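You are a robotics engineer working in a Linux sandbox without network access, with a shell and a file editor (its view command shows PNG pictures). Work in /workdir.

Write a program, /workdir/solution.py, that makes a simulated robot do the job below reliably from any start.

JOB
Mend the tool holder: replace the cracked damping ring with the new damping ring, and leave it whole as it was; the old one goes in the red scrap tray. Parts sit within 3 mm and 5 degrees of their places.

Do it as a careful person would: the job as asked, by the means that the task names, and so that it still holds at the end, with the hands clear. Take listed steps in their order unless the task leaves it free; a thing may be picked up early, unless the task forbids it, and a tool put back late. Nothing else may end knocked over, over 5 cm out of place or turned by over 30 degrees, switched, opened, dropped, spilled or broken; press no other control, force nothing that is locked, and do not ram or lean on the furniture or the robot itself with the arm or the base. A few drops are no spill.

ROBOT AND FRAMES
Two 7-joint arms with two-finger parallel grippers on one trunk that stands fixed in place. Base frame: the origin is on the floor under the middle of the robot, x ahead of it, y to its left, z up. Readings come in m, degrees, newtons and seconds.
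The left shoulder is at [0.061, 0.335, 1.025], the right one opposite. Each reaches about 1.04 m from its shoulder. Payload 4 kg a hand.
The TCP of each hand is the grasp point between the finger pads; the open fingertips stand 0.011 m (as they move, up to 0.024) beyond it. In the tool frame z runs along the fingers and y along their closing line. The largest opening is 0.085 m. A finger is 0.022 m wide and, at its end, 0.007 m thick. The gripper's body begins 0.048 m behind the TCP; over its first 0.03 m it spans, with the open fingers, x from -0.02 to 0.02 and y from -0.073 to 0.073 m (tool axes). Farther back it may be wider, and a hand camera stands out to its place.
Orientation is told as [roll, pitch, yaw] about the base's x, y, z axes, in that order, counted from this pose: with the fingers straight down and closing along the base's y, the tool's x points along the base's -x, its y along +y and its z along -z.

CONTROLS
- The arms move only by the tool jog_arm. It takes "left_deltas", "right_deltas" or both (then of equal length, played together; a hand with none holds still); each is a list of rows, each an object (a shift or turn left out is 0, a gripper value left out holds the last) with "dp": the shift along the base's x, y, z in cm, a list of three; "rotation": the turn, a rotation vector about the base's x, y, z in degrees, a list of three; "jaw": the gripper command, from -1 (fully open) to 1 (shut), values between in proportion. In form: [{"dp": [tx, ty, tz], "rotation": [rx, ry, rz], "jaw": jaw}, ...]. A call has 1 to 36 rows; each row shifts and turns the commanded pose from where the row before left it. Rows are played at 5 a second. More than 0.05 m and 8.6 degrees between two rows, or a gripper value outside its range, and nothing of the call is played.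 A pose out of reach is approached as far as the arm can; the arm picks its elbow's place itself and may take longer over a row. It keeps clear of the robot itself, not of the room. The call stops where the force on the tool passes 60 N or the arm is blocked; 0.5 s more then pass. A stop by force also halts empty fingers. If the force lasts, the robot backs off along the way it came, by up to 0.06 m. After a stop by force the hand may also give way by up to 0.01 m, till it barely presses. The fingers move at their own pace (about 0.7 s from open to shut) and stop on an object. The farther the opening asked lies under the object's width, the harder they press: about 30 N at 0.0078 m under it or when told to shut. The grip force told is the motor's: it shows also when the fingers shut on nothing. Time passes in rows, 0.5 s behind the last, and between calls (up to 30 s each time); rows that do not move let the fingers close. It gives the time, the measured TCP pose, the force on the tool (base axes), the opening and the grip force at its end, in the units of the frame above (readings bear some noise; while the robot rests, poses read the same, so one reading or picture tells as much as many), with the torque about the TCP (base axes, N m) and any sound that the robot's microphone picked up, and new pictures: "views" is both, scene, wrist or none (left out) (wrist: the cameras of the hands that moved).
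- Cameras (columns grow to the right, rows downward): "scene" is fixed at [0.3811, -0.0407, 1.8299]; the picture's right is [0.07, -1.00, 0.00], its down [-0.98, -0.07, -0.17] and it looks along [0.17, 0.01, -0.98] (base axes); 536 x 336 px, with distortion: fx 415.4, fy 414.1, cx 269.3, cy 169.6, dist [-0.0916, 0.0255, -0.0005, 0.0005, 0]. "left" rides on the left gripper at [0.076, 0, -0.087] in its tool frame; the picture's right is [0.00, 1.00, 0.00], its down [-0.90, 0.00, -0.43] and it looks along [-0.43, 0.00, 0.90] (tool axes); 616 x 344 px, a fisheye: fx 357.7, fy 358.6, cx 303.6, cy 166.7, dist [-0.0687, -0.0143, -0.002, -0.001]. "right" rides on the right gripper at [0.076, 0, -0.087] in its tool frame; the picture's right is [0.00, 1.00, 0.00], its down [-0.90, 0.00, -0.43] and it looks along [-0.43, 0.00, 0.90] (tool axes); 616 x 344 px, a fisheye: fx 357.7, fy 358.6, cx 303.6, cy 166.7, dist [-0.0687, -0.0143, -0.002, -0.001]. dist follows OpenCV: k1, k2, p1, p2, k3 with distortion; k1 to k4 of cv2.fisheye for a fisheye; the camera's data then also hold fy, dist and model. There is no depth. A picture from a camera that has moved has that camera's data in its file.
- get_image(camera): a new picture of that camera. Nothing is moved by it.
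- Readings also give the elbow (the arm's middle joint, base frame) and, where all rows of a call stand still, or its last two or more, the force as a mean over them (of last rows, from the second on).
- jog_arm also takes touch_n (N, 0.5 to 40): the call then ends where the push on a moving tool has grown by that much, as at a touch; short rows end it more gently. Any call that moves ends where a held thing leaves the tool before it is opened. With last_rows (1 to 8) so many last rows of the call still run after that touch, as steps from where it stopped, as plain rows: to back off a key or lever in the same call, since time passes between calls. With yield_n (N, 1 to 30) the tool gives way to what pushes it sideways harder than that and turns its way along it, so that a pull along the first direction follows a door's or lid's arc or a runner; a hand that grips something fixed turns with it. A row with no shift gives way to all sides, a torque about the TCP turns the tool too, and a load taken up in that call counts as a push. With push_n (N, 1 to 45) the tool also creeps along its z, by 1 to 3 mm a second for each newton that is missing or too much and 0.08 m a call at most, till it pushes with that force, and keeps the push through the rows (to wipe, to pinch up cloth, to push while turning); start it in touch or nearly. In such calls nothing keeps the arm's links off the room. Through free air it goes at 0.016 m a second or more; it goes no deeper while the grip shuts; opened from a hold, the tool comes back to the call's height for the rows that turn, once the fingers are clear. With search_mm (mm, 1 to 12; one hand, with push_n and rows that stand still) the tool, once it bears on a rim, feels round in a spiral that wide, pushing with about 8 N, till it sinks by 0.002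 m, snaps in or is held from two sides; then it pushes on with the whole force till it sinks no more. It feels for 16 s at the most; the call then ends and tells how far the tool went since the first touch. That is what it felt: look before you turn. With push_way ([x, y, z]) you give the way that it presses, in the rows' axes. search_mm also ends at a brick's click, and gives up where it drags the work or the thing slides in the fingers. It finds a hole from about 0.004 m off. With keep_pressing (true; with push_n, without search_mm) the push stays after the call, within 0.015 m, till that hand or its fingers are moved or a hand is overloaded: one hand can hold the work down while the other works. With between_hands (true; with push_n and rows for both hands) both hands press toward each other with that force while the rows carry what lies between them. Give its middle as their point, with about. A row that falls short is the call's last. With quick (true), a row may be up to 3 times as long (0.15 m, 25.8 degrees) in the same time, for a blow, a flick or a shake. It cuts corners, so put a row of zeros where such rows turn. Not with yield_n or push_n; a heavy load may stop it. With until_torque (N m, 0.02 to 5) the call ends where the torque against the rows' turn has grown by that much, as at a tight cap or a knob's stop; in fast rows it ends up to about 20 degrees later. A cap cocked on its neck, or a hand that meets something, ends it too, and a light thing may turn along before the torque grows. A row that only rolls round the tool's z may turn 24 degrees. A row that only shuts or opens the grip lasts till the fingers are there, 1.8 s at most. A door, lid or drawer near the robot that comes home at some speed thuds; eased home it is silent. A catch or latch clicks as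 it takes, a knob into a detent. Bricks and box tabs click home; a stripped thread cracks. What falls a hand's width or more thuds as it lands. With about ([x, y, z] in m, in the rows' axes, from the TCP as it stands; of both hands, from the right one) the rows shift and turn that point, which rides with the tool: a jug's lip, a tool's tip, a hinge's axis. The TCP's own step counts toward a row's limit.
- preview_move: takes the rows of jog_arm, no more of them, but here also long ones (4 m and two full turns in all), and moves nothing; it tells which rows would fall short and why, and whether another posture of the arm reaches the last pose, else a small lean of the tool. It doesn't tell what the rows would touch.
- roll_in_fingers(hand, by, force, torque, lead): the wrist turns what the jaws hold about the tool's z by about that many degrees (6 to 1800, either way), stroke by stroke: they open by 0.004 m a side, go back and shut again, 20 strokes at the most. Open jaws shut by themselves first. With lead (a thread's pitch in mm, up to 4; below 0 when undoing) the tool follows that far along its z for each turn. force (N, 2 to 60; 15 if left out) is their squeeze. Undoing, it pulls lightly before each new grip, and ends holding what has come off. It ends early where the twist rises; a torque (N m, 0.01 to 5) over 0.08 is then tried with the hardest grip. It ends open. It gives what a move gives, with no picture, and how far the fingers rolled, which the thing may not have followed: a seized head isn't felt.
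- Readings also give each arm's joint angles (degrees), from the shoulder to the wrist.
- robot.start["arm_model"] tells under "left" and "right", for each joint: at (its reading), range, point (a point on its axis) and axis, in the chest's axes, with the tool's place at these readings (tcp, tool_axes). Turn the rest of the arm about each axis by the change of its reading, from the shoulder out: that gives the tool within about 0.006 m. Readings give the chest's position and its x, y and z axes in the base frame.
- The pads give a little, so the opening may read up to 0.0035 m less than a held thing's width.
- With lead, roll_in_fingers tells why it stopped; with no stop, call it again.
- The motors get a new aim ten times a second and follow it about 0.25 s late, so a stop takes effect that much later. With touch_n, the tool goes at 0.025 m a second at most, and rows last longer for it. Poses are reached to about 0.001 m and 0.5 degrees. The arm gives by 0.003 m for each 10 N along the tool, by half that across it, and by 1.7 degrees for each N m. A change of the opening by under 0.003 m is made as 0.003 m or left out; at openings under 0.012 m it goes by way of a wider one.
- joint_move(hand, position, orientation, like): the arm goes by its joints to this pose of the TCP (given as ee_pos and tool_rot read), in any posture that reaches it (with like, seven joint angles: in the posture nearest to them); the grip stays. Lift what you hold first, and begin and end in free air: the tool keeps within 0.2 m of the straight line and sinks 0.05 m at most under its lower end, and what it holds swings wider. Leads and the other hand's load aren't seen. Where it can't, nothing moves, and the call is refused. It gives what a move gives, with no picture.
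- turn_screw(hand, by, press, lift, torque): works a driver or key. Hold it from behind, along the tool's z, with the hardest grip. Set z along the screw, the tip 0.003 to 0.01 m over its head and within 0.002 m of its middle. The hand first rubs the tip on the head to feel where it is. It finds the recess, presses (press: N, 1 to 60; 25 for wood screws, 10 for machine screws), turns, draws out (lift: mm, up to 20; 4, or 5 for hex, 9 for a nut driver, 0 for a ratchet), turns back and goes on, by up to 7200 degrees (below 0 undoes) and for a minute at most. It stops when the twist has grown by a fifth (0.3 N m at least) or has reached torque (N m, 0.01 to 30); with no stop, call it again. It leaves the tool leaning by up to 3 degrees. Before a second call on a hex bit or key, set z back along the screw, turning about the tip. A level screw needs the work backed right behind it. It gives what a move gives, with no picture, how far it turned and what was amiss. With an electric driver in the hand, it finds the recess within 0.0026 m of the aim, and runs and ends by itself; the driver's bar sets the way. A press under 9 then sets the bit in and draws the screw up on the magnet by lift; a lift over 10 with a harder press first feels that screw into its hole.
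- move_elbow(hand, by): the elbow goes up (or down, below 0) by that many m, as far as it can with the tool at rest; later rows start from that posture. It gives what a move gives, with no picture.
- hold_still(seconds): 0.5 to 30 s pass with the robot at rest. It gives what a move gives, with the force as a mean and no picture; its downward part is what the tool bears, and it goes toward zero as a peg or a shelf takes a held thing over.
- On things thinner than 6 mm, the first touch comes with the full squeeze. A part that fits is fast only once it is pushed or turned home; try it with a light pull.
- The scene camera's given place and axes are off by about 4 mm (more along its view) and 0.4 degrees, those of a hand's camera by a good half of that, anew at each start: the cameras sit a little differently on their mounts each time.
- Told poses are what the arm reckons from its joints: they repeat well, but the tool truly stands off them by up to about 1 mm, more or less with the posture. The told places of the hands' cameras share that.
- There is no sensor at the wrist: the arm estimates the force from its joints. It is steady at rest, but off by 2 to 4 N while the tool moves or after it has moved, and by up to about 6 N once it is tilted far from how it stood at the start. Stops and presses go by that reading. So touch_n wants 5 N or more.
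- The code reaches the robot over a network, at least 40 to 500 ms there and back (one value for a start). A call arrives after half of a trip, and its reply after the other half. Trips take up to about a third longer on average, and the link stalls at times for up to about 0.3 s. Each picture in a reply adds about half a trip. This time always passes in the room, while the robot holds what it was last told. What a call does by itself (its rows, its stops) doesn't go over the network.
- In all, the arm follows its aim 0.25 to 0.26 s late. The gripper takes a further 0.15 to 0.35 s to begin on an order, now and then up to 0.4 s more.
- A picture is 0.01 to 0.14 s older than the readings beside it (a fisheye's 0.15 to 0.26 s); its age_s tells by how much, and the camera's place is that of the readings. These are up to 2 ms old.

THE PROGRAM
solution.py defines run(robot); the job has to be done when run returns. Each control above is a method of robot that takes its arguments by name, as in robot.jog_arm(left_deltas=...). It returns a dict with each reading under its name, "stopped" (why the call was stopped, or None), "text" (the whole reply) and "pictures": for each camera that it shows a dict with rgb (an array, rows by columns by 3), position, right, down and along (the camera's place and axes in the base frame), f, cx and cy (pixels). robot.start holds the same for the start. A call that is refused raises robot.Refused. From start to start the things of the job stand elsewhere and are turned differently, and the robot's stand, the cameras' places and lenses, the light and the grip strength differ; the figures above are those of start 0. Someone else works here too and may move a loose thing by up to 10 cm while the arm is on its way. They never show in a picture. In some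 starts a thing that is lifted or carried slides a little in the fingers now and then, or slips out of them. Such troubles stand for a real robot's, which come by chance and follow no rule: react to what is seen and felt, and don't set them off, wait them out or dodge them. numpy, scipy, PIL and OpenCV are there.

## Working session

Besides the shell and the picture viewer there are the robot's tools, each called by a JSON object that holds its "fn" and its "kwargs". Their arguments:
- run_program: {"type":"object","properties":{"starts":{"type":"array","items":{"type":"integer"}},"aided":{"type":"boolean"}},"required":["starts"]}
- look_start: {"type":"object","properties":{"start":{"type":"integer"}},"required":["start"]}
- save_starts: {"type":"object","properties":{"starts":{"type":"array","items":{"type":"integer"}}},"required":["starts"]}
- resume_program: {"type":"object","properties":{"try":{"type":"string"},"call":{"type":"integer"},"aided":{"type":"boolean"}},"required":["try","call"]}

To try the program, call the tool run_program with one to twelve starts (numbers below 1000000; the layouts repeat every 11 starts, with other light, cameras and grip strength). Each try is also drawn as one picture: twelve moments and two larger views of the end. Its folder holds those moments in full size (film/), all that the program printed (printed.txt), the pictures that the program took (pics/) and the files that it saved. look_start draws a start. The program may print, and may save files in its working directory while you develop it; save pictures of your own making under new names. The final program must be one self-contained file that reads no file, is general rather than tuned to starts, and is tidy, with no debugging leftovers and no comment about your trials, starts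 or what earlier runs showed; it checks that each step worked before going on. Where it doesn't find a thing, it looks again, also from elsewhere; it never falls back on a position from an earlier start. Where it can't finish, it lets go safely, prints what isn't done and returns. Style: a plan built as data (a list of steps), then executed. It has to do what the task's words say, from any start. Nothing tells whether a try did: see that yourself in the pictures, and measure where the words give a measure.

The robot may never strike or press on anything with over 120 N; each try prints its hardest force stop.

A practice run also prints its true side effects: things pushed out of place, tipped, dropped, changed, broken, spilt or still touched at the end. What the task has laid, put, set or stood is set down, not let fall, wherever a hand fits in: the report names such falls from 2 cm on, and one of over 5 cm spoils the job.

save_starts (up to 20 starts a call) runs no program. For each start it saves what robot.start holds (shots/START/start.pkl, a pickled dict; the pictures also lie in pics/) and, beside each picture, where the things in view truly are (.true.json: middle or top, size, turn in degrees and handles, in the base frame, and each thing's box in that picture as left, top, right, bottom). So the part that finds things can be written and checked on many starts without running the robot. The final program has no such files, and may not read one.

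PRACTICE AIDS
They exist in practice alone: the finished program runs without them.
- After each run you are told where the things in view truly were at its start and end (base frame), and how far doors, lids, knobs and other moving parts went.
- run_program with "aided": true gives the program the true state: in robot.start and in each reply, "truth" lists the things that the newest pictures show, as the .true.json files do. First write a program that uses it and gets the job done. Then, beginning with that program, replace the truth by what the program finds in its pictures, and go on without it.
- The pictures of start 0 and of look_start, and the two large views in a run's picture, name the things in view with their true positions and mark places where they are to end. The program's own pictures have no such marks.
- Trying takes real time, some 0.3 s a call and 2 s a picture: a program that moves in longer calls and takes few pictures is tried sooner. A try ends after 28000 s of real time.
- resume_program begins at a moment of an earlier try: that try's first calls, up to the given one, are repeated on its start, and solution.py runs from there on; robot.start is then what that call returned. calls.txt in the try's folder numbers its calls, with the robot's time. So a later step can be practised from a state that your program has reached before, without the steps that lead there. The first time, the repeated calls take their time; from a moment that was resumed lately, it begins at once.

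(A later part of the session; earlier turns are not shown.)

```bash
cd /workdir && sed -n 1,420p dev/main.py
```

```text
"""Mend the tool holder: swap its cracked damping ring for the new one.

Cap and sleeve come off and are parked on the mat, the cracked ring goes into the
scrap tray, then new ring, sleeve and cap go back on and the cap is pressed home.
Every part is looked for before it is taken and again after it is let go, so one
that has been moved or has slipped is found and taken anew.
"""
from collections import namedtuple
from itertools import product

import cv2
import numpy as np
from scipy.spatial.transform import Rotation

MM = 0.001
UP = np.array([0.0, 0.0, 1.0])

# ---------------------------------------------------------------- the things

# A part is a tube. `bores` are its inner radii at top and bottom, `seat` is the height
# of its middle over the bench when fitted, `depth` how far the TCP stays above that
# middle in a grasp and `grip` the opening asked. `lines` are the circles that show on
# it: (radius in mm, height over the middle in mm, kind, weight).
Part = namedtuple("Part", "name radius half bores seat depth grip tint lines")
Pose = namedtuple("Pose", "centre axis")
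Patch = namedtuple("Patch", "centre sides angle area")
Reach = namedtuple("Reach", "point yaw lean")

# Tints of the log colour ratios: hue and its leeway in degrees, least and greatest strength.
ORANGE, BROWN, RED, GREEN = (61, 24, 0.24, 3), (31, 16, 0.15, 0.6), (13, 16, 0.6, 3), (150, 35, 0.11, 1)

RING_LINES = ((23.9, 6, "edge", 1), (23.9, -6, "edge", 1), (15.2, 6, "edge", 1), (15.2, -6, "edge", 1),
              (20, 6, "face", 1), (20, -6, "face", 1), (24, 0, "face", 1))
CAP_LINES = ((19.6, 10, "edge", 1.3), (20.9, -10, "edge", 1.3), (7.6, 8.6, "edge", 1), (7.5, 4.4, "hole", 1),
             (14.3, -10, "edge", 1.5), (20.2, 4.4, "groove", 2),
             (14, 10, "face", 1), (17.5, -10, "face", 1), (20.9, -2, "face", 1))
SLEEVE_LINES = ((25.8, 17.5, "edge", 0.7), (25.8, -17.5, "edge", 0.7), (15.2, 17.5, "hole", 1.5),
                (15.2, -17.5, "hole", 1.5), (25.8, 14.6, "band", 2.5),
                (21, 17.5, "face", 1), (21, -17.5, "face", 1), (25.8, 0, "face", 1))

CAP = Part("dust cap", 0.021, 0.010, (0.008, 0.0143), 0.114, 0.016, 0.034, None, CAP_LINES)
SLEEVE = Part("locking sleeve", 0.026, 0.0175, (0.0155, 0.0155), 0.0855, 0.0175, 0.044, None, SLEEVE_LINES)
OLD_RING = Part("cracked ring", 0.024, 0.0065, (0.0155, 0.0155), 0.0615, 0.013, 0.0, BROWN, RING_LINES)
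NEW_RING = Part("new ring", 0.024, 0.0065, (0.0155, 0.0155), 0.0615, 0.0165, 0.042, ORANGE, RING_LINES)

NOSE = 0.118                                       # the spindle's top, over the bench
HOLDER = ((0.060, 0.012), (0.037, 0.022), (0.028, 0.055), (0.015, NOSE))   # (radius, height)
PLATE_SIDE = 0.09
TRAY_SIDES, TRAY_RIM, TRAY_FLOOR = np.array([0.11, 0.13]), 0.022, 0.004

PLAN = [
    ("find the holder and the tray", "survey"),
    ("measure the spindle", "measure_spindle"),
    ("take off the dust cap", "park", CAP),
    ("take off the locking sleeve", "park", SLEEVE),
    ("put the cracked ring in the scrap tray", "scrap", OLD_RING),
    ("fit the new ring", "fit", NEW_RING),
    ("fit the locking sleeve", "fit", SLEEVE),
    ("fit the dust cap", "fit", CAP),
    ("press the dust cap home", "press_home", CAP),
    ("see that the cracked ring is still in the tray", "scrap", OLD_RING),
]

TRIES = 20
PUSHES = 5                      # on a part that hangs on the spindle, before it is taken as it hangs
AIMS = (0, 1.5, -1.5, 3, -3)    # mm along the tool's x, tried in turn where a part won't go onto the spindle
FINGER_TIP = 0.0235             # beyond the TCP, with the fingers partly shut
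PAD_GIVE = 0.0005
UPPER_ARM, FOREARM, WRIST = 0.42, 0.314, 0.3095      # the last from wrist to TCP
ARM_SPAN = (0.28, 0.725)
CELL = 0.0025
GRID = np.stack(np.meshgrid(np.arange(0.0, 1.2, CELL), np.arange(-1.0, 1.0, CELL), indexing="ij"), -1)


class Mishap(Exception):
    """A move went wrong; looking again and retrying may mend it."""


class Unfinished(Exception):
    """A step can't be done."""


# ---------------------------------------------------------------- geometry

def unit(v):
    return v / np.maximum(np.linalg.norm(v, axis=-1, keepdims=True), 1e-9)


def wrap(degrees):
    return (degrees + 180) % 360 - 180


def bearing(v):
    return np.degrees(np.arctan2(v[1], v[0]))


def tilt(axis):
    return np.degrees(np.arccos(np.clip(axis[2], -1, 1)))


def slant(axis):
    """Degrees by which a part is off standing on an end or lying on its side."""
    return abs(wrap(4 * tilt(axis))) / 4


def apart(a, b):
    """Distance between two points, seen from above."""
    return np.linalg.norm(np.asarray(a)[..., :2] - np.asarray(b)[..., :2], axis=-1)


def tool_axes(yaw, lean, roll=0.0):
    """The tool's x, y, z as columns. A positive lean lifts the hand's camera."""
    return Rotation.from_euler("xyz", [roll, lean, yaw], degrees=True).as_matrix() * [-1, 1, -1]


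def at_height(goal, height):
    return goal._replace(point=np.array([*goal.point[:2], height]))


def stand_height(part, axis):
    """How high a part's middle is over what it rests on."""
    return part.half * abs(axis[2]) + part.radius * np.hypot(axis[0], axis[1])


def cell(points):
    index = np.round((np.asarray(points)[..., :2] - GRID[0, 0]) / CELL).astype(int)
    return tuple(np.moveaxis(np.clip(index, 0, np.array(GRID.shape[:2]) - 1), -1, 0))


def disc(radius):
    return cv2.getStructuringElement(cv2.MORPH_ELLIPSE, (2 * round(radius / CELL) + 1,) * 2)


def beyond_rim(patch, points):
    """How far points lie outside a tray's rim; below 0 inside it."""
    cos, sin = np.cos(patch.angle), np.sin(patch.angle)
    local = (np.asarray(points)[..., :2] - patch.centre) @ np.array([[cos, -sin], [sin, cos]])
    return np.max(abs(local) - TRAY_SIDES / 2, axis=-1)


def hand_points(opening, stroke=0.0):
    """Points that fill the gripper and its camera, and the way of fingers shutting by `stroke`, in the tool frame."""
    pad = opening / 2 / MM
    boxes = [((-11, 11), (pad - stroke / 2 / MM, pad + 8), (-10, 21), 6), ((-13, 13), (pad, pad + 24), (-45, -12), 12),
             ((-22, 22), (0, 75), (-78, -46), 15), ((-52, 52), (0, 52), (-320, -82), 26),
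             ((45, 92), (0, 16), (-104, -71), 12)]
    points = np.vstack([list(product(*(np.linspace(a, b, int(np.ceil((b - a) / step)) + 1) for a, b in sides)))
                        for *sides, step in boxes])
    return np.vstack([points, points * [1, -1, 1]]) * MM


# ---------------------------------------------------------------- seeing

def sample(image, pixels):
    return cv2.remap(image, pixels[..., 0], pixels[..., 1], cv2.INTER_LINEAR, borderMode=cv2.BORDER_REPLICATE)


class Picture:
    """A camera picture as brightness and colour relative to the greys in it."""

    def __init__(self, shot, shift=0.0):
        self.eye = np.float32(np.array(shot["position"]) + shift)
        u, _, v = np.linalg.svd(np.array([shot["right"], shot["down"], shot["along"]], float))
        self.axes = np.float32(u @ v)
        self.focal, self.middle = np.float32([shot["f"], shot["fy"]]), np.float32([shot["cx"], shot["cy"]])
        self.dist, self.fisheye = np.float32(shot["dist"]), shot["model"] == "fisheye"
        logs = np.log(cv2.GaussianBlur(shot["rgb"].astype(np.float32), (0, 0), 0.6) + 12)
        colourful = np.ptp(logs, axis=2)
        logs -= np.median(logs[colourful <= max(0.3, np.percentile(colourful, 5))], axis=0)
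        self.layers = np.dstack([logs.mean(2), logs[..., 0] - logs[..., 1], logs[..., 1] - logs[..., 2]])
        self.open_view = np.pad(np.ones(np.array(logs.shape[:2]) - 6, np.uint8), 3)
        self.cache = {}

    def project(self, points):
        x, y, z = np.tensordot(self.axes, np.float32(points) - self.eye, (1, -1))
        if self.fisheye:
            r = np.hypot(x, y) + 1e-9
            angle = np.arctan2(r, z)
            gain = angle * np.polyval(np.float32([*self.dist[::-1], 1]), np.minimum(angle * angle, 1.5)) / r
            x, y = x * gain, y * gain
        else:
            k1, k2, p1, p2, k3 = self.dist
            x, y = x / z, y / z
            r2 = x * x + y * y
            gain = np.polyval(np.float32([k3, k2, k1, 1]), r2)
            x, y = x * gain + 2 * p1 * x * y + p2 * (r2 + 2 * x * x), y * gain + p1 * (r2 + 2 * y * y) + 2 * p2 * x * y
        return np.stack([x, y], -1) * self.focal + self.middle

    def shows(self, pixels):
        return sample(self.open_view, pixels) > 0

    def hide(self, corners):
        """Rules out the pixels that a convex body covers."""
        cv2.fillConvexPoly(self.open_view, cv2.convexHull(self.project(corners).astype(np.int32)), 0)

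    def tinted(self, tint):
        """From 0 to 1, how well each pixel has that tint (None is grey)."""
        colour = cv2.GaussianBlur(self.layers[..., 1:], (0, 0), 0.8)
        strength = np.linalg.norm(colour, axis=2) + 1e-6
        if tint is None:
            return np.clip((0.22 - strength) / 0.1, 0, 1)
        hue, leeway, least, most = tint
        off = abs(wrap(np.degrees(np.arctan2(colour[..., 1], colour[..., 0])) - hue))
        return np.clip((leeway - off) / 7, 0, 1) * np.clip(3 * np.minimum(strength / least, most / strength) - 2, 0, 1)

    def blurred(self, tint, sigma):
        """Brightness, two colour ratios and the tint, blurred."""
        key = (tint, max(round(sigma, 1), 0.3))
        if key not in self.cache:
            self.cache[key] = cv2.GaussianBlur(np.dstack([self.layers, self.tinted(tint)]), (0, 0), key[1])
        return self.cache[key]

    def flat(self, image, height):
        """An image of this camera, or its upper rows, laid onto GRID at that height; and the cells it covers."""
        pixels = self.project(np.dstack([GRID, np.full(GRID.shape[:2], height)]))
        steep = apart(GRID, self.eye) < 1.6 * (self.eye[2] - height)
        return sample(image, pixels), self.shows(pixels) & steep & (pixels[..., 1] < len(image))

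    def patches(self, tint, height, bridge=2 * MM):
        tinted, covered = self.flat(self.tinted(tint), height)
        return find_patches(covered & (tinted > 0.5), bridge)


def find_patches(mask, bridge):
    """The rectangles round a GRID mask's blobs, short side first, the largest blob first."""
    speck = np.ones((2, 2), np.uint8)
    mask = cv2.dilate(cv2.erode(mask.astype(np.uint8), speck, anchor=(0, 0)), speck, anchor=(1, 1))
    labels = cv2.connectedComponents(cv2.dilate(mask, disc(bridge)))[1][mask > 0]
    marked, patches = np.float32(GRID[mask > 0]), []
    for label in np.unique(labels):
        points = marked[labels == label]
        centre, sides, angle = cv2.minAreaRect(points)
        angle += 90 * (sides[0] > sides[1])
        area = cv2.contourArea(cv2.convexHull(points))
        patches.append(Patch(np.array(centre), np.sort(sides), np.radians(angle), area))
    return sorted(patches, key=lambda patch: -patch.area)


def outline(part, eye, centres, axes, count):
    """For many poses at once, yields each line's kind, points, the way across it and the visible length per point."""
    high = np.sum((eye - centres) * axes, 1, keepdims=True)
    out = eye - centres - high * axes
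    far = np.linalg.norm(out, axis=1, keepdims=True) + 1e-9
    towards = out / far
    aside = np.cross(axes, towards)
    angles = (np.arange(count, dtype=np.float32) + 0.5) * 2 * np.pi / count
    cos, sin = np.cos(angles), np.sin(angles)
    radial = cos[:, None] * towards[:, None] + sin[:, None] * aside[:, None]
    normal = np.cross(cos[:, None] * aside[:, None] - sin[:, None] * towards[:, None], unit(eye - centres)[:, None])
    face, bore = np.sign(high) * part.half, np.where(high > 0, *np.float32(part.bores))
    face_on = np.clip(3 * (abs(high) - part.half) / far, 0, 1)
    for radius, height, kind, weight in part.lines:
        radius, height = radius * MM, height * MM
        depth = abs(height - face)
        if radius > part.radius - 2 * MM:
            seen = far * cos > radius
        else:
            k = (face - height) / (high - height + 1e-9)
            in_mouth = np.hypot(radius * cos * (1 - k) + k * far, radius * sin * (1 - k)) < bore
            seen = face_on * (depth < 0.025) * in_mouth
        seen = np.maximum(seen, face_on * (depth < 2 * MM))
        points = (centres + height * axes)[:, None] + radius * radial
        yield kind, points, normal * np.sign(high - height)[..., None], seen * (weight * 2 * np.pi * radius / count)
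    graze, steps = np.minimum(part.radius / far, 1), count // 8
    heights = ((np.arange(steps, dtype=np.float32) + 0.5) * 2 / steps - 1) * part.half
    for side in (-1, 1):
        normal = graze * towards + side * np.sqrt(1 - graze ** 2) * aside
        points = (centres + part.radius * normal)[:, None] + heights[:, None] * axes[:, None]
        shortening = np.linalg.norm(np.cross(axes[:, None], unit(eye - points)), axis=2, keepdims=True)
        yield "edge", points, normal[:, None] * shortening, (far > part.radius) * np.full(steps, 2 * part.half / steps)


class Matcher:
    """Finds the pose in which a part's lines lie best on one or more pictures."""

    CHANCE = {"edge": 0.6, "hole": 0.8, "band": 0.5, "groove": 0.1}
    PALENESS = {"band": np.float32([1.6, 1.2, 1.2, 0]), "groove": np.float32([-4, 0, 0, 0])}

    def __init__(self, part, pictures, nose=None, oddness=None, squash=None):
        self.part, self.pictures, self.nose, self.oddness, self.squash = part, pictures, nose, oddness, squash

    def behind_spindle(self, eye, points):
        ray, offset = eye - points, points - self.nose.astype(np.float32)
        nearest = -np.sum(offset[..., :2] * ray[..., :2], -1) / (np.sum(ray[..., :2] ** 2, -1) + 1e-9)
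        along = np.clip(np.minimum(nearest, -offset[..., 2] / (ray[..., 2] + 1e-9)), 0, 1)
        return (offset[..., 2] < 0) & (apart(offset, -along[..., None] * ray) < 0.0135)

    def evidence(self, picture, centres, axes, scale):
        """How well one picture shows each pose, from contrasts over about `scale` metres."""
        part, eye = self.part, picture.eye
        pixel = float(np.linalg.norm(centres.mean(0) - eye) / picture.focal[0])
        count, scale = (24 if scale > 1.5 * MM else 64), max(float(scale), 0.9 * pixel)
        image = picture.blurred(part.tint, 0.6 * scale / pixel)
        threaded = self.nose is not None and apart(centres, self.nose)[:, None] < 0.01
        edges, tinted, faces = np.zeros((3, len(centres)))
        for kind, points, across, length in outline(part, eye, centres, axes, count):
            if not length.any():
                continue
            if self.squash is not None:
                points = centres[:, None] + (points - centres[:, None]) @ self.squash
            size, pixels = np.linalg.norm(across, axis=2), picture.project(points)
            length = length * size * picture.shows(pixels) / (2 * np.pi * part.radius)
            if self.nose is not None:
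                length = length * ~self.behind_spindle(eye, points)
            if kind == "face":
                tinted += np.sum(length * sample(image, pixels)[..., 3], 1)
                faces += np.sum(length, 1)
                continue
            width = scale + MM * (kind == "band")
            step = picture.project(points + across * (width / (size[..., None] + 1e-9))) - pixels
            outer, inner = sample(image, pixels + step), sample(image, pixels - step)
            if kind == "edge":
                contrast = np.linalg.norm((outer - inner)[..., :4 if part.tint else 3], axis=2)
            elif kind == "hole":
                contrast = (outer - inner)[..., 0]
                contrast = np.where(threaded, abs(contrast), contrast)
            else:
                middle, paleness = sample(image, pixels), self.PALENESS[kind]
                contrast = np.minimum((middle - outer) @ paleness, (middle - inner) @ paleness)
            edges += np.sum(length * (np.log1p(np.maximum(contrast, 0) / 0.1) - self.CHANCE[kind]), 1)
        share = np.minimum(tinted / (0.75 * faces + 1e-9), 1)
        return np.minimum(edges, edges * share) + (tinted if part.tint else 0) - (faces - tinted)

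    def scores(self, centres, axes, scale):
        centres, axes = np.float32(centres), np.float32(axes)
        scores = np.mean([self.evidence(picture, centres, axes, scale) for picture in self.pictures], axis=0)
        return scores - (self.oddness(self.part, centres, axes) if self.oddness else 0)

    def refine(self, pose, spread, sway, rounds=13):
        """Score and best pose within about `spread` metres (x, y, z) and `sway` degrees of a guess."""
        random = np.random.default_rng(0)
        first = unit(np.cross(pose.axis, [0.3, 0.7, 0.1]))
        sways = np.radians(sway) * np.array([first, np.cross(pose.axis, first)])
        mean, cover = np.zeros(5), np.eye(5)
        for turn in range(rounds):
            steps = random.multivariate_normal(mean, cover, 120 if turn else 500)
            scale = max(0.4 * MM, min(2 * MM, 0.6 * np.max(spread)) * 0.75 ** turn)
            scores = self.scores(pose.centre + steps[:, :3] * spread, unit(pose.axis + steps[:, 3:] @ sways), scale)
            best = steps[np.argsort(-scores)[:20]] - mean
            mean, cover = mean + best.mean(0), 0.25 * cover + 0.75 * best.T @ best / len(best)
        pose = Pose(pose.centre + mean[:3] * spread, unit(pose.axis + mean[3:] @ sways))
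        return self.scores(pose.centre[None], pose.axis[None], 0.4 * MM)[0], pose

    def search(self, centres, axes, keep=8):
        """(score, pose) pairs refined from the most promising of many guesses, the best first."""
        scores = np.concatenate([self.scores(centres[i:i + 1000], axes[i:i + 1000], 2.5 * MM)
                                 for i in range(0, len(centres), 1000)])
        found = []
        for _ in range(keep):
            best = np.argmax(scores)
            found.append(self.refine(Pose(centres[best], axes[best]), 3.5 * MM, 9))
            scores[(np.linalg.norm(centres - centres[best], axis=1) < 0.012) & (axes @ axes[best] > 0.85)] = -np.inf
        return sorted(found, key=lambda match: -match[0])


# ---------------------------------------------------------------- moving

class Hand:
    """One arm. Its poses are a TCP point, a yaw and a lean about the level closing line."""

    def __init__(self, robot, side):
        self.robot, self.side, self.reply = robot, side, robot.start
        self.sign = 1 if side == "left" else -1
        self.shoulder = np.array([0.061, 0.335 * self.sign, 1.025])
        self.camera_error, self.last_sound = np.zeros(3), ""

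    def reading(self, name):
        return self.reply[f"{self.side}_{name}"]

    @property
    def point(self):
        return np.array(self.reading("ee_pos"))

    @property
    def yaw(self):
        return self.reading("tool_rot")[2]

    @property
    def pose(self):
        return Reach(self.point, self.yaw, self.reading("tool_rot")[1])

    @property
    def axes(self):
        return tool_axes(*self.reading("tool_rot")[::-1])

    @property
    def grips_something(self):
        return self.reading("gripper_force") > 0.5 and self.reading("gripper_width") > 0.012

    def easy_yaw(self, point):
        """The yaw that leaves the last joint in the middle of its range."""
        return bearing(np.asarray(point) - self.shoulder) + 180

    def unwound(self, point, yaw):
        return self.easy_yaw(point) + wrap(yaw - self.easy_yaw(point))

    def play(self, rows, **options):
        """Plays rows and tells why they were stopped, or ''."""
        for first in range(0, len(rows), 36):
            self.reply = self.robot.jog_arm(**{f"{self.side}_deltas": rows[first:first + 36]}, **options)
            self.last_sound = self.reply.get("heard") or self.last_sound
            if "out of reach" in self.reply["text"]:
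                raise Mishap("a pose is out of reach")
            if self.reply["stopped"]:
                return self.reply["stopped"]
        return ""

    def rows(self, goals, pace, turn=8):
        """Rows that lead from the present pose through some goals, in steps of `pace` metres and `turn` degrees."""
        roll, lean, yaw = self.reading("tool_rot")
        point, begin, rows = self.point, np.array([roll, lean, self.unwound(self.point, yaw)]), []
        for goal in goals:
            end = np.array([0, goal.lean, self.unwound(goal.point, goal.yaw)])
            count = int(np.ceil(max(np.linalg.norm(goal.point - point) / pace, np.sum(abs(end - begin)) / turn, 1)))
            turns = Rotation.from_euler("xyz", np.linspace(begin, end, count + 1), degrees=True)
            rows += [{"dp": (100 * (goal.point - point) / count).tolist(), "rotation": step.tolist()}
                     for step in (turns[1:] * turns[:-1].inv()).as_rotvec(degrees=True)]
            point, begin = goal.point, end
        return rows
```

```bash
cd /workdir && sed -n 420,790p dev/main.py
```

```text
    def can_follow(self, goals):
        rows = self.rows(goals, 0.08, 20)[:36]
        return "every row is in reach" in self.robot.preview_move(**{f"{self.side}_deltas": rows})["text"]

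    def drawn_in(self, pose, by):
        return pose._replace(point=pose.point + by * unit((self.shoulder - pose.point) * (1 - UP)))

    def move(self, goal, pace=0.03):
        """Goes to a pose through free air and corrects what it misses by; the slower, the more exactly."""
        for _ in range(3):
            stop = self.play(self.rows([goal], pace) + [{}])
            if stop or np.linalg.norm(self.point - goal.point) < 0.12 * pace:
                return stop
        return ""

    def move_vertically(self, height, pace, **options):
        count = int(np.ceil(abs(height - self.point[2]) / pace)) or 1
        return self.play([{"dp": [0, 0, 100 * (height - self.point[2]) / count]}] * count, **options)

    def set_opening(self, opening):
        self.play([{"jaw": float(np.clip(1 - 2 * opening / 0.085, -1, 1))}])

    def push_down(self, force, **options):
        return self.play([{}] * 10, push_n=force, **options)

    def look(self):
        self.play([{}] * 2, views="wrist")
        picture = Picture(self.reply["pictures"][self.side], self.axes @ self.camera_error)
        pad = self.reading("gripper_width") / 2
        profile = (pad, 0.018), (pad + 0.01, 0.018), (pad, -0.05), (0.075, -0.04)
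        finger = [(x, y, z) for x in (-0.012, 0.012) for y, z in profile]
        for side in (-1, 1) * (not self.grips_something):
            picture.hide(self.point + np.array(finger) * [1, side, 1] @ self.axes.T)
        return picture

    def reaches(self, goal):
        """Whether a pose is within the arm's span and the ranges of its wrist, with the elbow up."""
        pointing = tool_axes(goal.yaw, goal.lean)[:, 2]
        arm = goal.point - WRIST * pointing - self.shoulder
        span = np.linalg.norm(arm)
        if not ARM_SPAN[0] < span < ARM_SPAN[1] or abs(wrap(goal.yaw - self.easy_yaw(goal.point))) > 136:
            return False
        droop = np.arccos((span ** 2 + FOREARM ** 2 - UPPER_ARM ** 2) / (2 * span * FOREARM))
        forearm = np.cos(droop) * unit(arm) - np.sin(droop) * unit(UP - arm * arm[2] / span ** 2)
        return np.degrees(np.arccos(forearm @ pointing)) < 112

    def stand_aside(self, x=0.30, y=0.55):
        """Goes up beside the work, elbow up and last joint in the middle of its range."""
        point = [x, y * self.sign, 1.22]
        yaw = self.easy_yaw(point)
        posture = [-self.sign * wrap(yaw - 180), 20, 0, 75, 0, 85, 0]
        try:
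            self.reply = self.robot.joint_move(hand=self.side, position=point, like=posture,
                                               orientation=[0, 0, float(wrap(yaw))])
        except self.robot.Refused:
            self.move(Reach(np.array(point), yaw, 0))


# ---------------------------------------------------------------- the job

class Job:
    SURE = {CAP: 1.0, SLEEVE: 0.8, OLD_RING: 1.5, NEW_RING: 1.5}    # least score of a true match

    def __init__(self, robot):
        self.robot = robot
        self.hands = [Hand(robot, side) for side in ("left", "right")]
        self.hand = self.hands[0]
        self.bench = self.spindle = self.tray = self.first_scene = None
        self.seen, self.clutter = np.zeros((2, *GRID.shape[:2]), bool)
        self.work_yaw = self.pressed_height = None
        self.poses = {}         # where each part was last seen
        self.held = None        # the part in the fingers
        self.in_hand = None     # its pose in the tool frame
        self.doubtful = set()   # parts that may have tumbled since
        self.failed = []        # poses of the hand that came to nothing
        self.misses = 0         # how often the held part has missed the spindle

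    # -- what lies where

    def on_spindle(self, height):
        return np.array([*self.spindle, self.bench + height])

    def threaded(self, pose):
        return apart(pose.centre, self.spindle) < 0.02 and pose.centre[2] > self.bench + 0.05

    def seated(self, part, pose):
        return (apart(pose.centre, self.spindle) < 2.5 * MM and tilt(pose.axis) < 6
                and pose.centre[2] < self.bench + part.seat + (4 if part is CAP else 2) * MM)

    def floor(self, points):
        return self.bench + TRAY_FLOOR * (beyond_rim(self.tray, points) < 0)

    def heights(self, without):
        """How high things stand on each cell of GRID."""
        rim = beyond_rim(self.tray, GRID)
        heights = np.where(rim < 0, np.where(rim > -4 * MM, TRAY_RIM, TRAY_FLOOR), 0.04 * self.clutter)
        columns = [(self.spindle, radius, top) for radius, top in HOLDER]
        for part, pose in self.poses.items():
            if part is not without:
                radius = part.radius + part.half * np.hypot(*pose.axis[:2]) / 2
                columns.append((pose.centre, radius, pose.centre[2] + stand_height(part, pose.axis) - self.bench))
        for centre, radius, top in columns:
            heights = np.maximum(heights, top * (apart(GRID, centre) < radius))
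        return (heights + self.bench).astype(np.float32)

    def scene(self):
        return Picture(self.robot.get_image(camera="scene")["pictures"]["scene"])

    def overviews(self):
        yield self.scene()
        yield self.scene()
        for hand, y in product(self.hands, (0.4, 0.2, 0.0)):
            hand.stand_aside(0.45, y)
            yield hand.look()
            hand.stand_aside()

    def read_bench(self, picture):
        """Finds tray and holder in an overview; the tray's apparent size gives the bench's height."""
        guess = picture.eye[2] - (0.4 if picture.fisheye else 0.9)
        for patch in picture.patches(RED, guess):
            size = np.sqrt(patch.area / TRAY_SIDES.prod())
            if not (0.7 < size < 1.4 and np.allclose(patch.sides / size, TRAY_SIDES, rtol=0.1)):
                continue
            self.bench = picture.eye[2] - (picture.eye[2] - guess) / size - TRAY_RIM
            plates = [plate for plate in picture.patches(GREEN, self.bench + 0.008, bridge=0.02)
                      if np.allclose(plate.sides, PLATE_SIDE, rtol=0.2)]
            if plates and self.note_tray(picture):
                self.spindle = min(plates, key=lambda plate: apart(plate.centre, self.tray.centre)).centre
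                return True
        return False

    def note_tray(self, picture):
        for patch in picture.patches(RED, self.bench + 0.8 * TRAY_RIM):
            if np.allclose(patch.sides, TRAY_SIDES, atol=0.012):
                self.tray = patch
                return True
        return False

    def note_new_ring(self, picture):
        """Keeps track of the new ring while it lies on the bench."""
        tinted, covered = picture.flat(picture.tinted(ORANGE), self.bench + 2 * NEW_RING.half)
        radii = apart(GRID[:21, :21], GRID[10, 10])
        wall, hole = abs(radii - 0.02) < 3 * MM, radii < 8 * MM
        likeness = cv2.filter2D(tinted * covered, -1, wall / wall.sum() - hole / hole.sum())
        likeness[apart(GRID, self.spindle) > 0.3] = 0
        if likeness.max() > 0.65:
            centre = GRID.reshape(-1, 2)[likeness.argmax()]
            self.poses[NEW_RING] = Pose(np.array([*centre, self.bench + NEW_RING.half]), UP)

    def map_clutter(self, picture):
        """Marks what isn't bare mat, holder, tray or new ring."""
        self.note_new_ring(picture)
        image = picture.layers[:len(picture.layers) // 2] if picture.fisheye else picture.layers
        flat, shown = picture.flat(image, self.bench)
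        levels = np.clip(128 + 100 * flat, 0, 255).astype(np.uint8)
        odd = np.any(cv2.GaussianBlur(cv2.absdiff(levels, cv2.medianBlur(levels, 91)), (0, 0), 2) > [19, 9, 9], axis=2)
        odd &= apart(GRID, self.spindle) > 0.08
        if NEW_RING in self.poses:
            odd &= apart(GRID, self.poses[NEW_RING].centre) > 0.042
        for height in np.linspace(0, NOSE, 12):
            sight = GRID + (picture.eye[:2] - GRID) * height / (picture.eye[2] - self.bench)
            shown &= apart(sight, self.spindle) > 0.04
            if height < TRAY_RIM:
                odd &= beyond_rim(self.tray, sight) > 0.02
        odd = cv2.morphologyEx((odd & shown).astype(np.uint8), cv2.MORPH_OPEN, disc(5 * MM))
        self.clutter |= cv2.morphologyEx(odd, cv2.MORPH_CLOSE, disc(0.025)) > 0
        self.seen |= shown

    def guesses(self, part, around, reach, step, lifts):
        """Poses to search, on the spindle and on the bench round a point, with axes `step` degrees apart."""
        axes = []
        for angle in range(0, 91 if part.tint else 181, step):
            count = max(1, round(360 / step * np.sin(np.radians(angle))))
            axes += [Rotation.from_euler("yz", [angle, 360 * i / count], degrees=True).apply(UP) for i in range(count)]
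        spots = around[:2] + np.array(list(product(np.arange(-reach, reach, 4 * MM), repeat=2)))
        spots = spots[apart(spots, around) < reach]
        off = apart(spots, self.spindle)
        under = np.max([self.floor(spots)] + [self.bench + top * (off < radius) for radius, top in HOLDER], axis=0)
        hung = [self.on_spindle(height) for height in np.arange(part.seat, NOSE + 0.025, 3 * MM)]
        centres = [np.vstack([np.c_[spots, under + lift + stand_height(part, axis)] for lift in lifts] + hung)
                   for axis in axes]
        return np.vstack(centres), np.repeat(axes, len(centres[0]), axis=0)

    def oddness(self, part, centres, axes):
        """A penalty for poses in which a part wouldn't rest by itself, or would lie in another thing."""
        hovering = centres[:, 2] - self.floor(centres) - stand_height(part, axes.T)
        askew = apart(axes, UP) / 0.2
        lying = abs(hovering) / 0.012 + np.minimum(askew, abs(axes[:, 2]) / 0.2)
        threaded = apart(centres, self.spindle) / 0.008 + askew
        odd = np.minimum(np.minimum(lying, threaded), 1)
        for other, pose in self.poses.items():
            if other is not part:
                odd += 2 * (np.linalg.norm(centres - pose.centre, axis=1) < 0.012)
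        return 0.3 * self.SURE[part] * odd + 100 * np.maximum(-hovering - 3 * MM, 0)

    def matcher(self, part, *pictures):
        return Matcher(part, pictures, self.on_spindle(NOSE), self.oddness)

    def accept(self, matcher, score, pose):
        """A match sharpened by what the part must be resting on, or None if it is too weak."""
        part = matcher.part
        on_end = abs(pose.axis[2])          # a part on its side shows fewer lines
        if score < self.SURE[part] * (1.4 if self.clutter[cell(pose.centre)] else 0.55 + 0.45 * on_end):
            return None
        if part.tint and pose.axis[2] < 0:
            pose = Pose(pose.centre, -pose.axis)
        if self.threaded(pose):
            straight = tilt(pose.axis) < 5 or pose.centre[2] < self.bench + 0.092
            if straight and apart(pose.centre, self.spindle) < 5 * MM:
                return matcher.refine(Pose(np.array([*self.spindle, pose.centre[2]]), UP), UP * 3 * MM, 0)[1]
            return pose
        rest = self.floor(pose.centre) + part.half
        if on_end > np.cos(np.radians(7)) and pose.centre[2] < rest + 3 * MM:
            level = Pose(np.array([*pose.centre[:2], rest]), UP * np.sign(pose.axis[2]))
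            return matcher.refine(level, (1 - UP) * 2.5 * MM, 0)[1]
        return pose

    def recognise(self, part, picture, trust=1.0):
        """A part's pose if the picture shows it about where it was last seen, else None."""
        matcher = self.matcher(part, picture)
        score, pose = matcher.refine(self.poses[part], 3 * MM, 3)
        return self.accept(matcher, trust * score, pose)

    def inspect(self, part, point):
        """The pose of a part near a point, however it lies, from two views; or None."""
        yaw = bearing(self.spindle - point[:2]) if apart(point, self.spindle) > 0.03 else self.work_yaw
        first = self.view(point, yaw)
        second = self.view(point, self.hand.yaw - np.copysign(90, wrap(self.hand.yaw - self.work_yaw)))
        matcher = self.matcher(part, first, second)
        return self.accept(matcher, *matcher.search(*self.guesses(part, point, 0.024, 18, (0, 0.008)))[0])

    def look_for(self, part, point, yaw, reach):
        picture = self.view(point, yaw)
        if part in self.poses and part not in self.doubtful:
            pose = self.recognise(part, picture)
            if pose and slant(pose.axis) < 1.5:
                return pose
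        tried = []
        for score, rough in self.matcher(part, picture).search(*self.guesses(part, point, reach, 45, (0,))):
            fresh = all(apart(other, rough.centre) > 0.02 for other in tried)
            if fresh and len(tried) < 2 and score > 0.55 * self.SURE[part]:
                tried.append(rough.centre)
                pose = self.inspect(part, rough.centre)
                if pose:
                    return pose
        return None

    def changes(self, part, last):
        """Where the bench differs from its first picture, the nearest to the part's last place first."""
        self.withdraw()
        self.hand.stand_aside()
        (before, covered), (now, _) = (picture.flat(picture.blurred(None, 1.2)[..., :3], self.bench + 0.01)
                                       for picture in (self.first_scene, self.scene()))
        others = [pose.centre for other, pose in self.poses.items() if other is not part] + [self.spindle]
        spots = [patch.centre for patch in find_patches(covered & (np.linalg.norm(now - before, axis=2) > 0.2), 8 * MM)
                 if 0.012 < patch.sides[1] < 0.12 and apart(patch.centre, self.spindle) < 0.55
                 and min(apart(patch.centre, other) for other in others) > 0.025]
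        return sorted(spots, key=lambda spot: apart(spot, last))[:5]

    def places_to_look(self, part):
        """Yields (point, yaw of the hand, reach): its last place, changes on the bench, all round the holder."""
        last = self.poses[part].centre if part in self.poses else self.spindle
        yield last, self.work_yaw, 0.1
        for spot in self.changes(part, last):
            yield spot, bearing(self.spindle - spot), 0.1
        for point, twist in product((last, self.spindle), (120, -120, 0)):
            yield point, self.work_yaw + twist, 0.16
        yield self.tray.centre, self.work_yaw, 0.1
        for angle in np.arange(6) * np.pi / 3:
            yield self.spindle + 0.16 * np.array([np.cos(angle), np.sin(angle)]), self.work_yaw, 0.16

    def locate(self, part):
        for place in self.places_to_look(part):
            try:
                pose = self.look_for(part, *place)
            except Mishap:
                continue
            if pose:
                self.poses[part] = pose
                self.doubtful.discard(part)
                self.clutter &= apart(GRID, pose.centre) > part.radius
                return pose
        raise Unfinished(f"the {part.name} is nowhere to be seen")

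    def locate_tray(self):
        """Looks at the tray from in front of it, where nothing in the hand hides it."""
        for twist in (0, 60, -60):
            yaw = self.work_yaw + twist
            if self.note_tray(self.view(self.tray.centre - 0.035 * tool_axes(yaw, 0)[:2, 0], yaw)):
                return
        self.withdraw()
        self.move_safely(Reach(self.on_spindle(0.2) + [-0.2, 0.3 * self.hand.sign, 0], self.work_yaw, 0))
        if not self.note_tray(self.scene()):
            raise Mishap("the tray is out of sight")

    # -- ways and grasps

    def clear_height(self):
        """The TCP's height at which fingers and load pass over the holder."""
        below = FINGER_TIP
        if self.held:
            centre, axis = self.load()
            below = max(below, self.hand.point[2] - centre[2] + stand_height(self.held, axis))
        tops = [pose.centre[2] + stand_height(part, pose.axis) for part, pose in self.poses.items()]
        return max([self.bench + NOSE, *tops]) + (0.02 if self.held else 0.01) + below

    def choose(self, options, opening, without=None, stroke=0.0):
        """Of (cost, Reach, later Reaches) tuples, the cheapest Reach that is in range and clear of other things."""
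        heights, points, top = self.heights(without), hand_points(opening, stroke), self.clear_height()
        zones = [(cv2.dilate(heights, disc(margin * MM)), price) for margin, price in ((0, 200), (2, 120), (12, 15))]

        def risk(goal):
            if not (self.hand.reaches(goal) and self.hand.reaches(at_height(goal, max(goal.point[2], top)))):
                return np.inf
            cloud = goal.point + points @ tool_axes(goal.yaw, goal.lean).T
            crowding = sum(price * np.sqrt(np.sum(cloud[:, 2] < tops[cell(cloud)])) for tops, price in zones)
            failures = sum(apart(other.point, goal.point) < 0.015 and abs(wrap(other.yaw - goal.yaw)) < 25
                           and abs(other.lean - goal.lean) < 12 for other in self.failed)
            return crowding + 120 * failures

        lowest, best = np.inf, None
        for cost, *goals in sorted(options, key=lambda option: option[0]):
            for goal in goals:
                cost += risk(goal) if cost < lowest else 0
            if cost < lowest:
                lowest, best = cost, goals[0]
        if best is None:
            raise Mishap("no pose is within reach")
        return best

    def has_grip(self):
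        """Whether the fingers press on something other than the bare spindle."""
        hand = self.hand
        astride = apart(hand.point, self.spindle) < 0.02 and hand.point[2] < self.bench + NOSE + FINGER_TIP + 0.005
        return hand.grips_something and not (astride and hand.reading("gripper_width") < 0.032)

    def check_stop(self, stop):
        """Raises if a move was stopped for anything but the load sliding in the fingers."""
        hand, part = self.hand, self.held
        blocked = stop and "left the tool" not in stop
        if part and (stop or not self.has_grip()):
            hand.play([{}] * 4)
            load = self.load()
            at_spindle = apart(load.centre, self.spindle) < 0.03
            if not self.has_grip():
                hand.set_opening(2 * part.radius + 0.016)
                under = self.bench + NOSE if at_spindle else self.floor(load.centre)
                self.held, self.poses[part] = None, Pose(np.array([*load.centre[:2], under + part.half]), UP)
                self.doubtful.add(part)
                raise Mishap(f"the {part.name} slipped out")
            if (blocked or part is OLD_RING) and at_spindle and load.centre[2] < self.bench + NOSE + part.half:
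                self.let_go()
                raise Mishap(f"the {part.name} stays behind on the spindle")
        if blocked:
            raise Mishap("the hand met something")

    def move_safely(self, goal, pace=0.03):
        for _ in range(4):
            stop = self.hand.move(goal, pace)
            self.check_stop(stop)
            if not stop:
                return

    def rise(self, height=None, pace=0.015):
        for _ in range(4):
            goal = self.clear_height() if height is None else height
            if self.hand.point[2] < goal - 2 * MM:
                self.check_stop(self.hand.move_vertically(goal, pace))

    def travel(self, goal):
```

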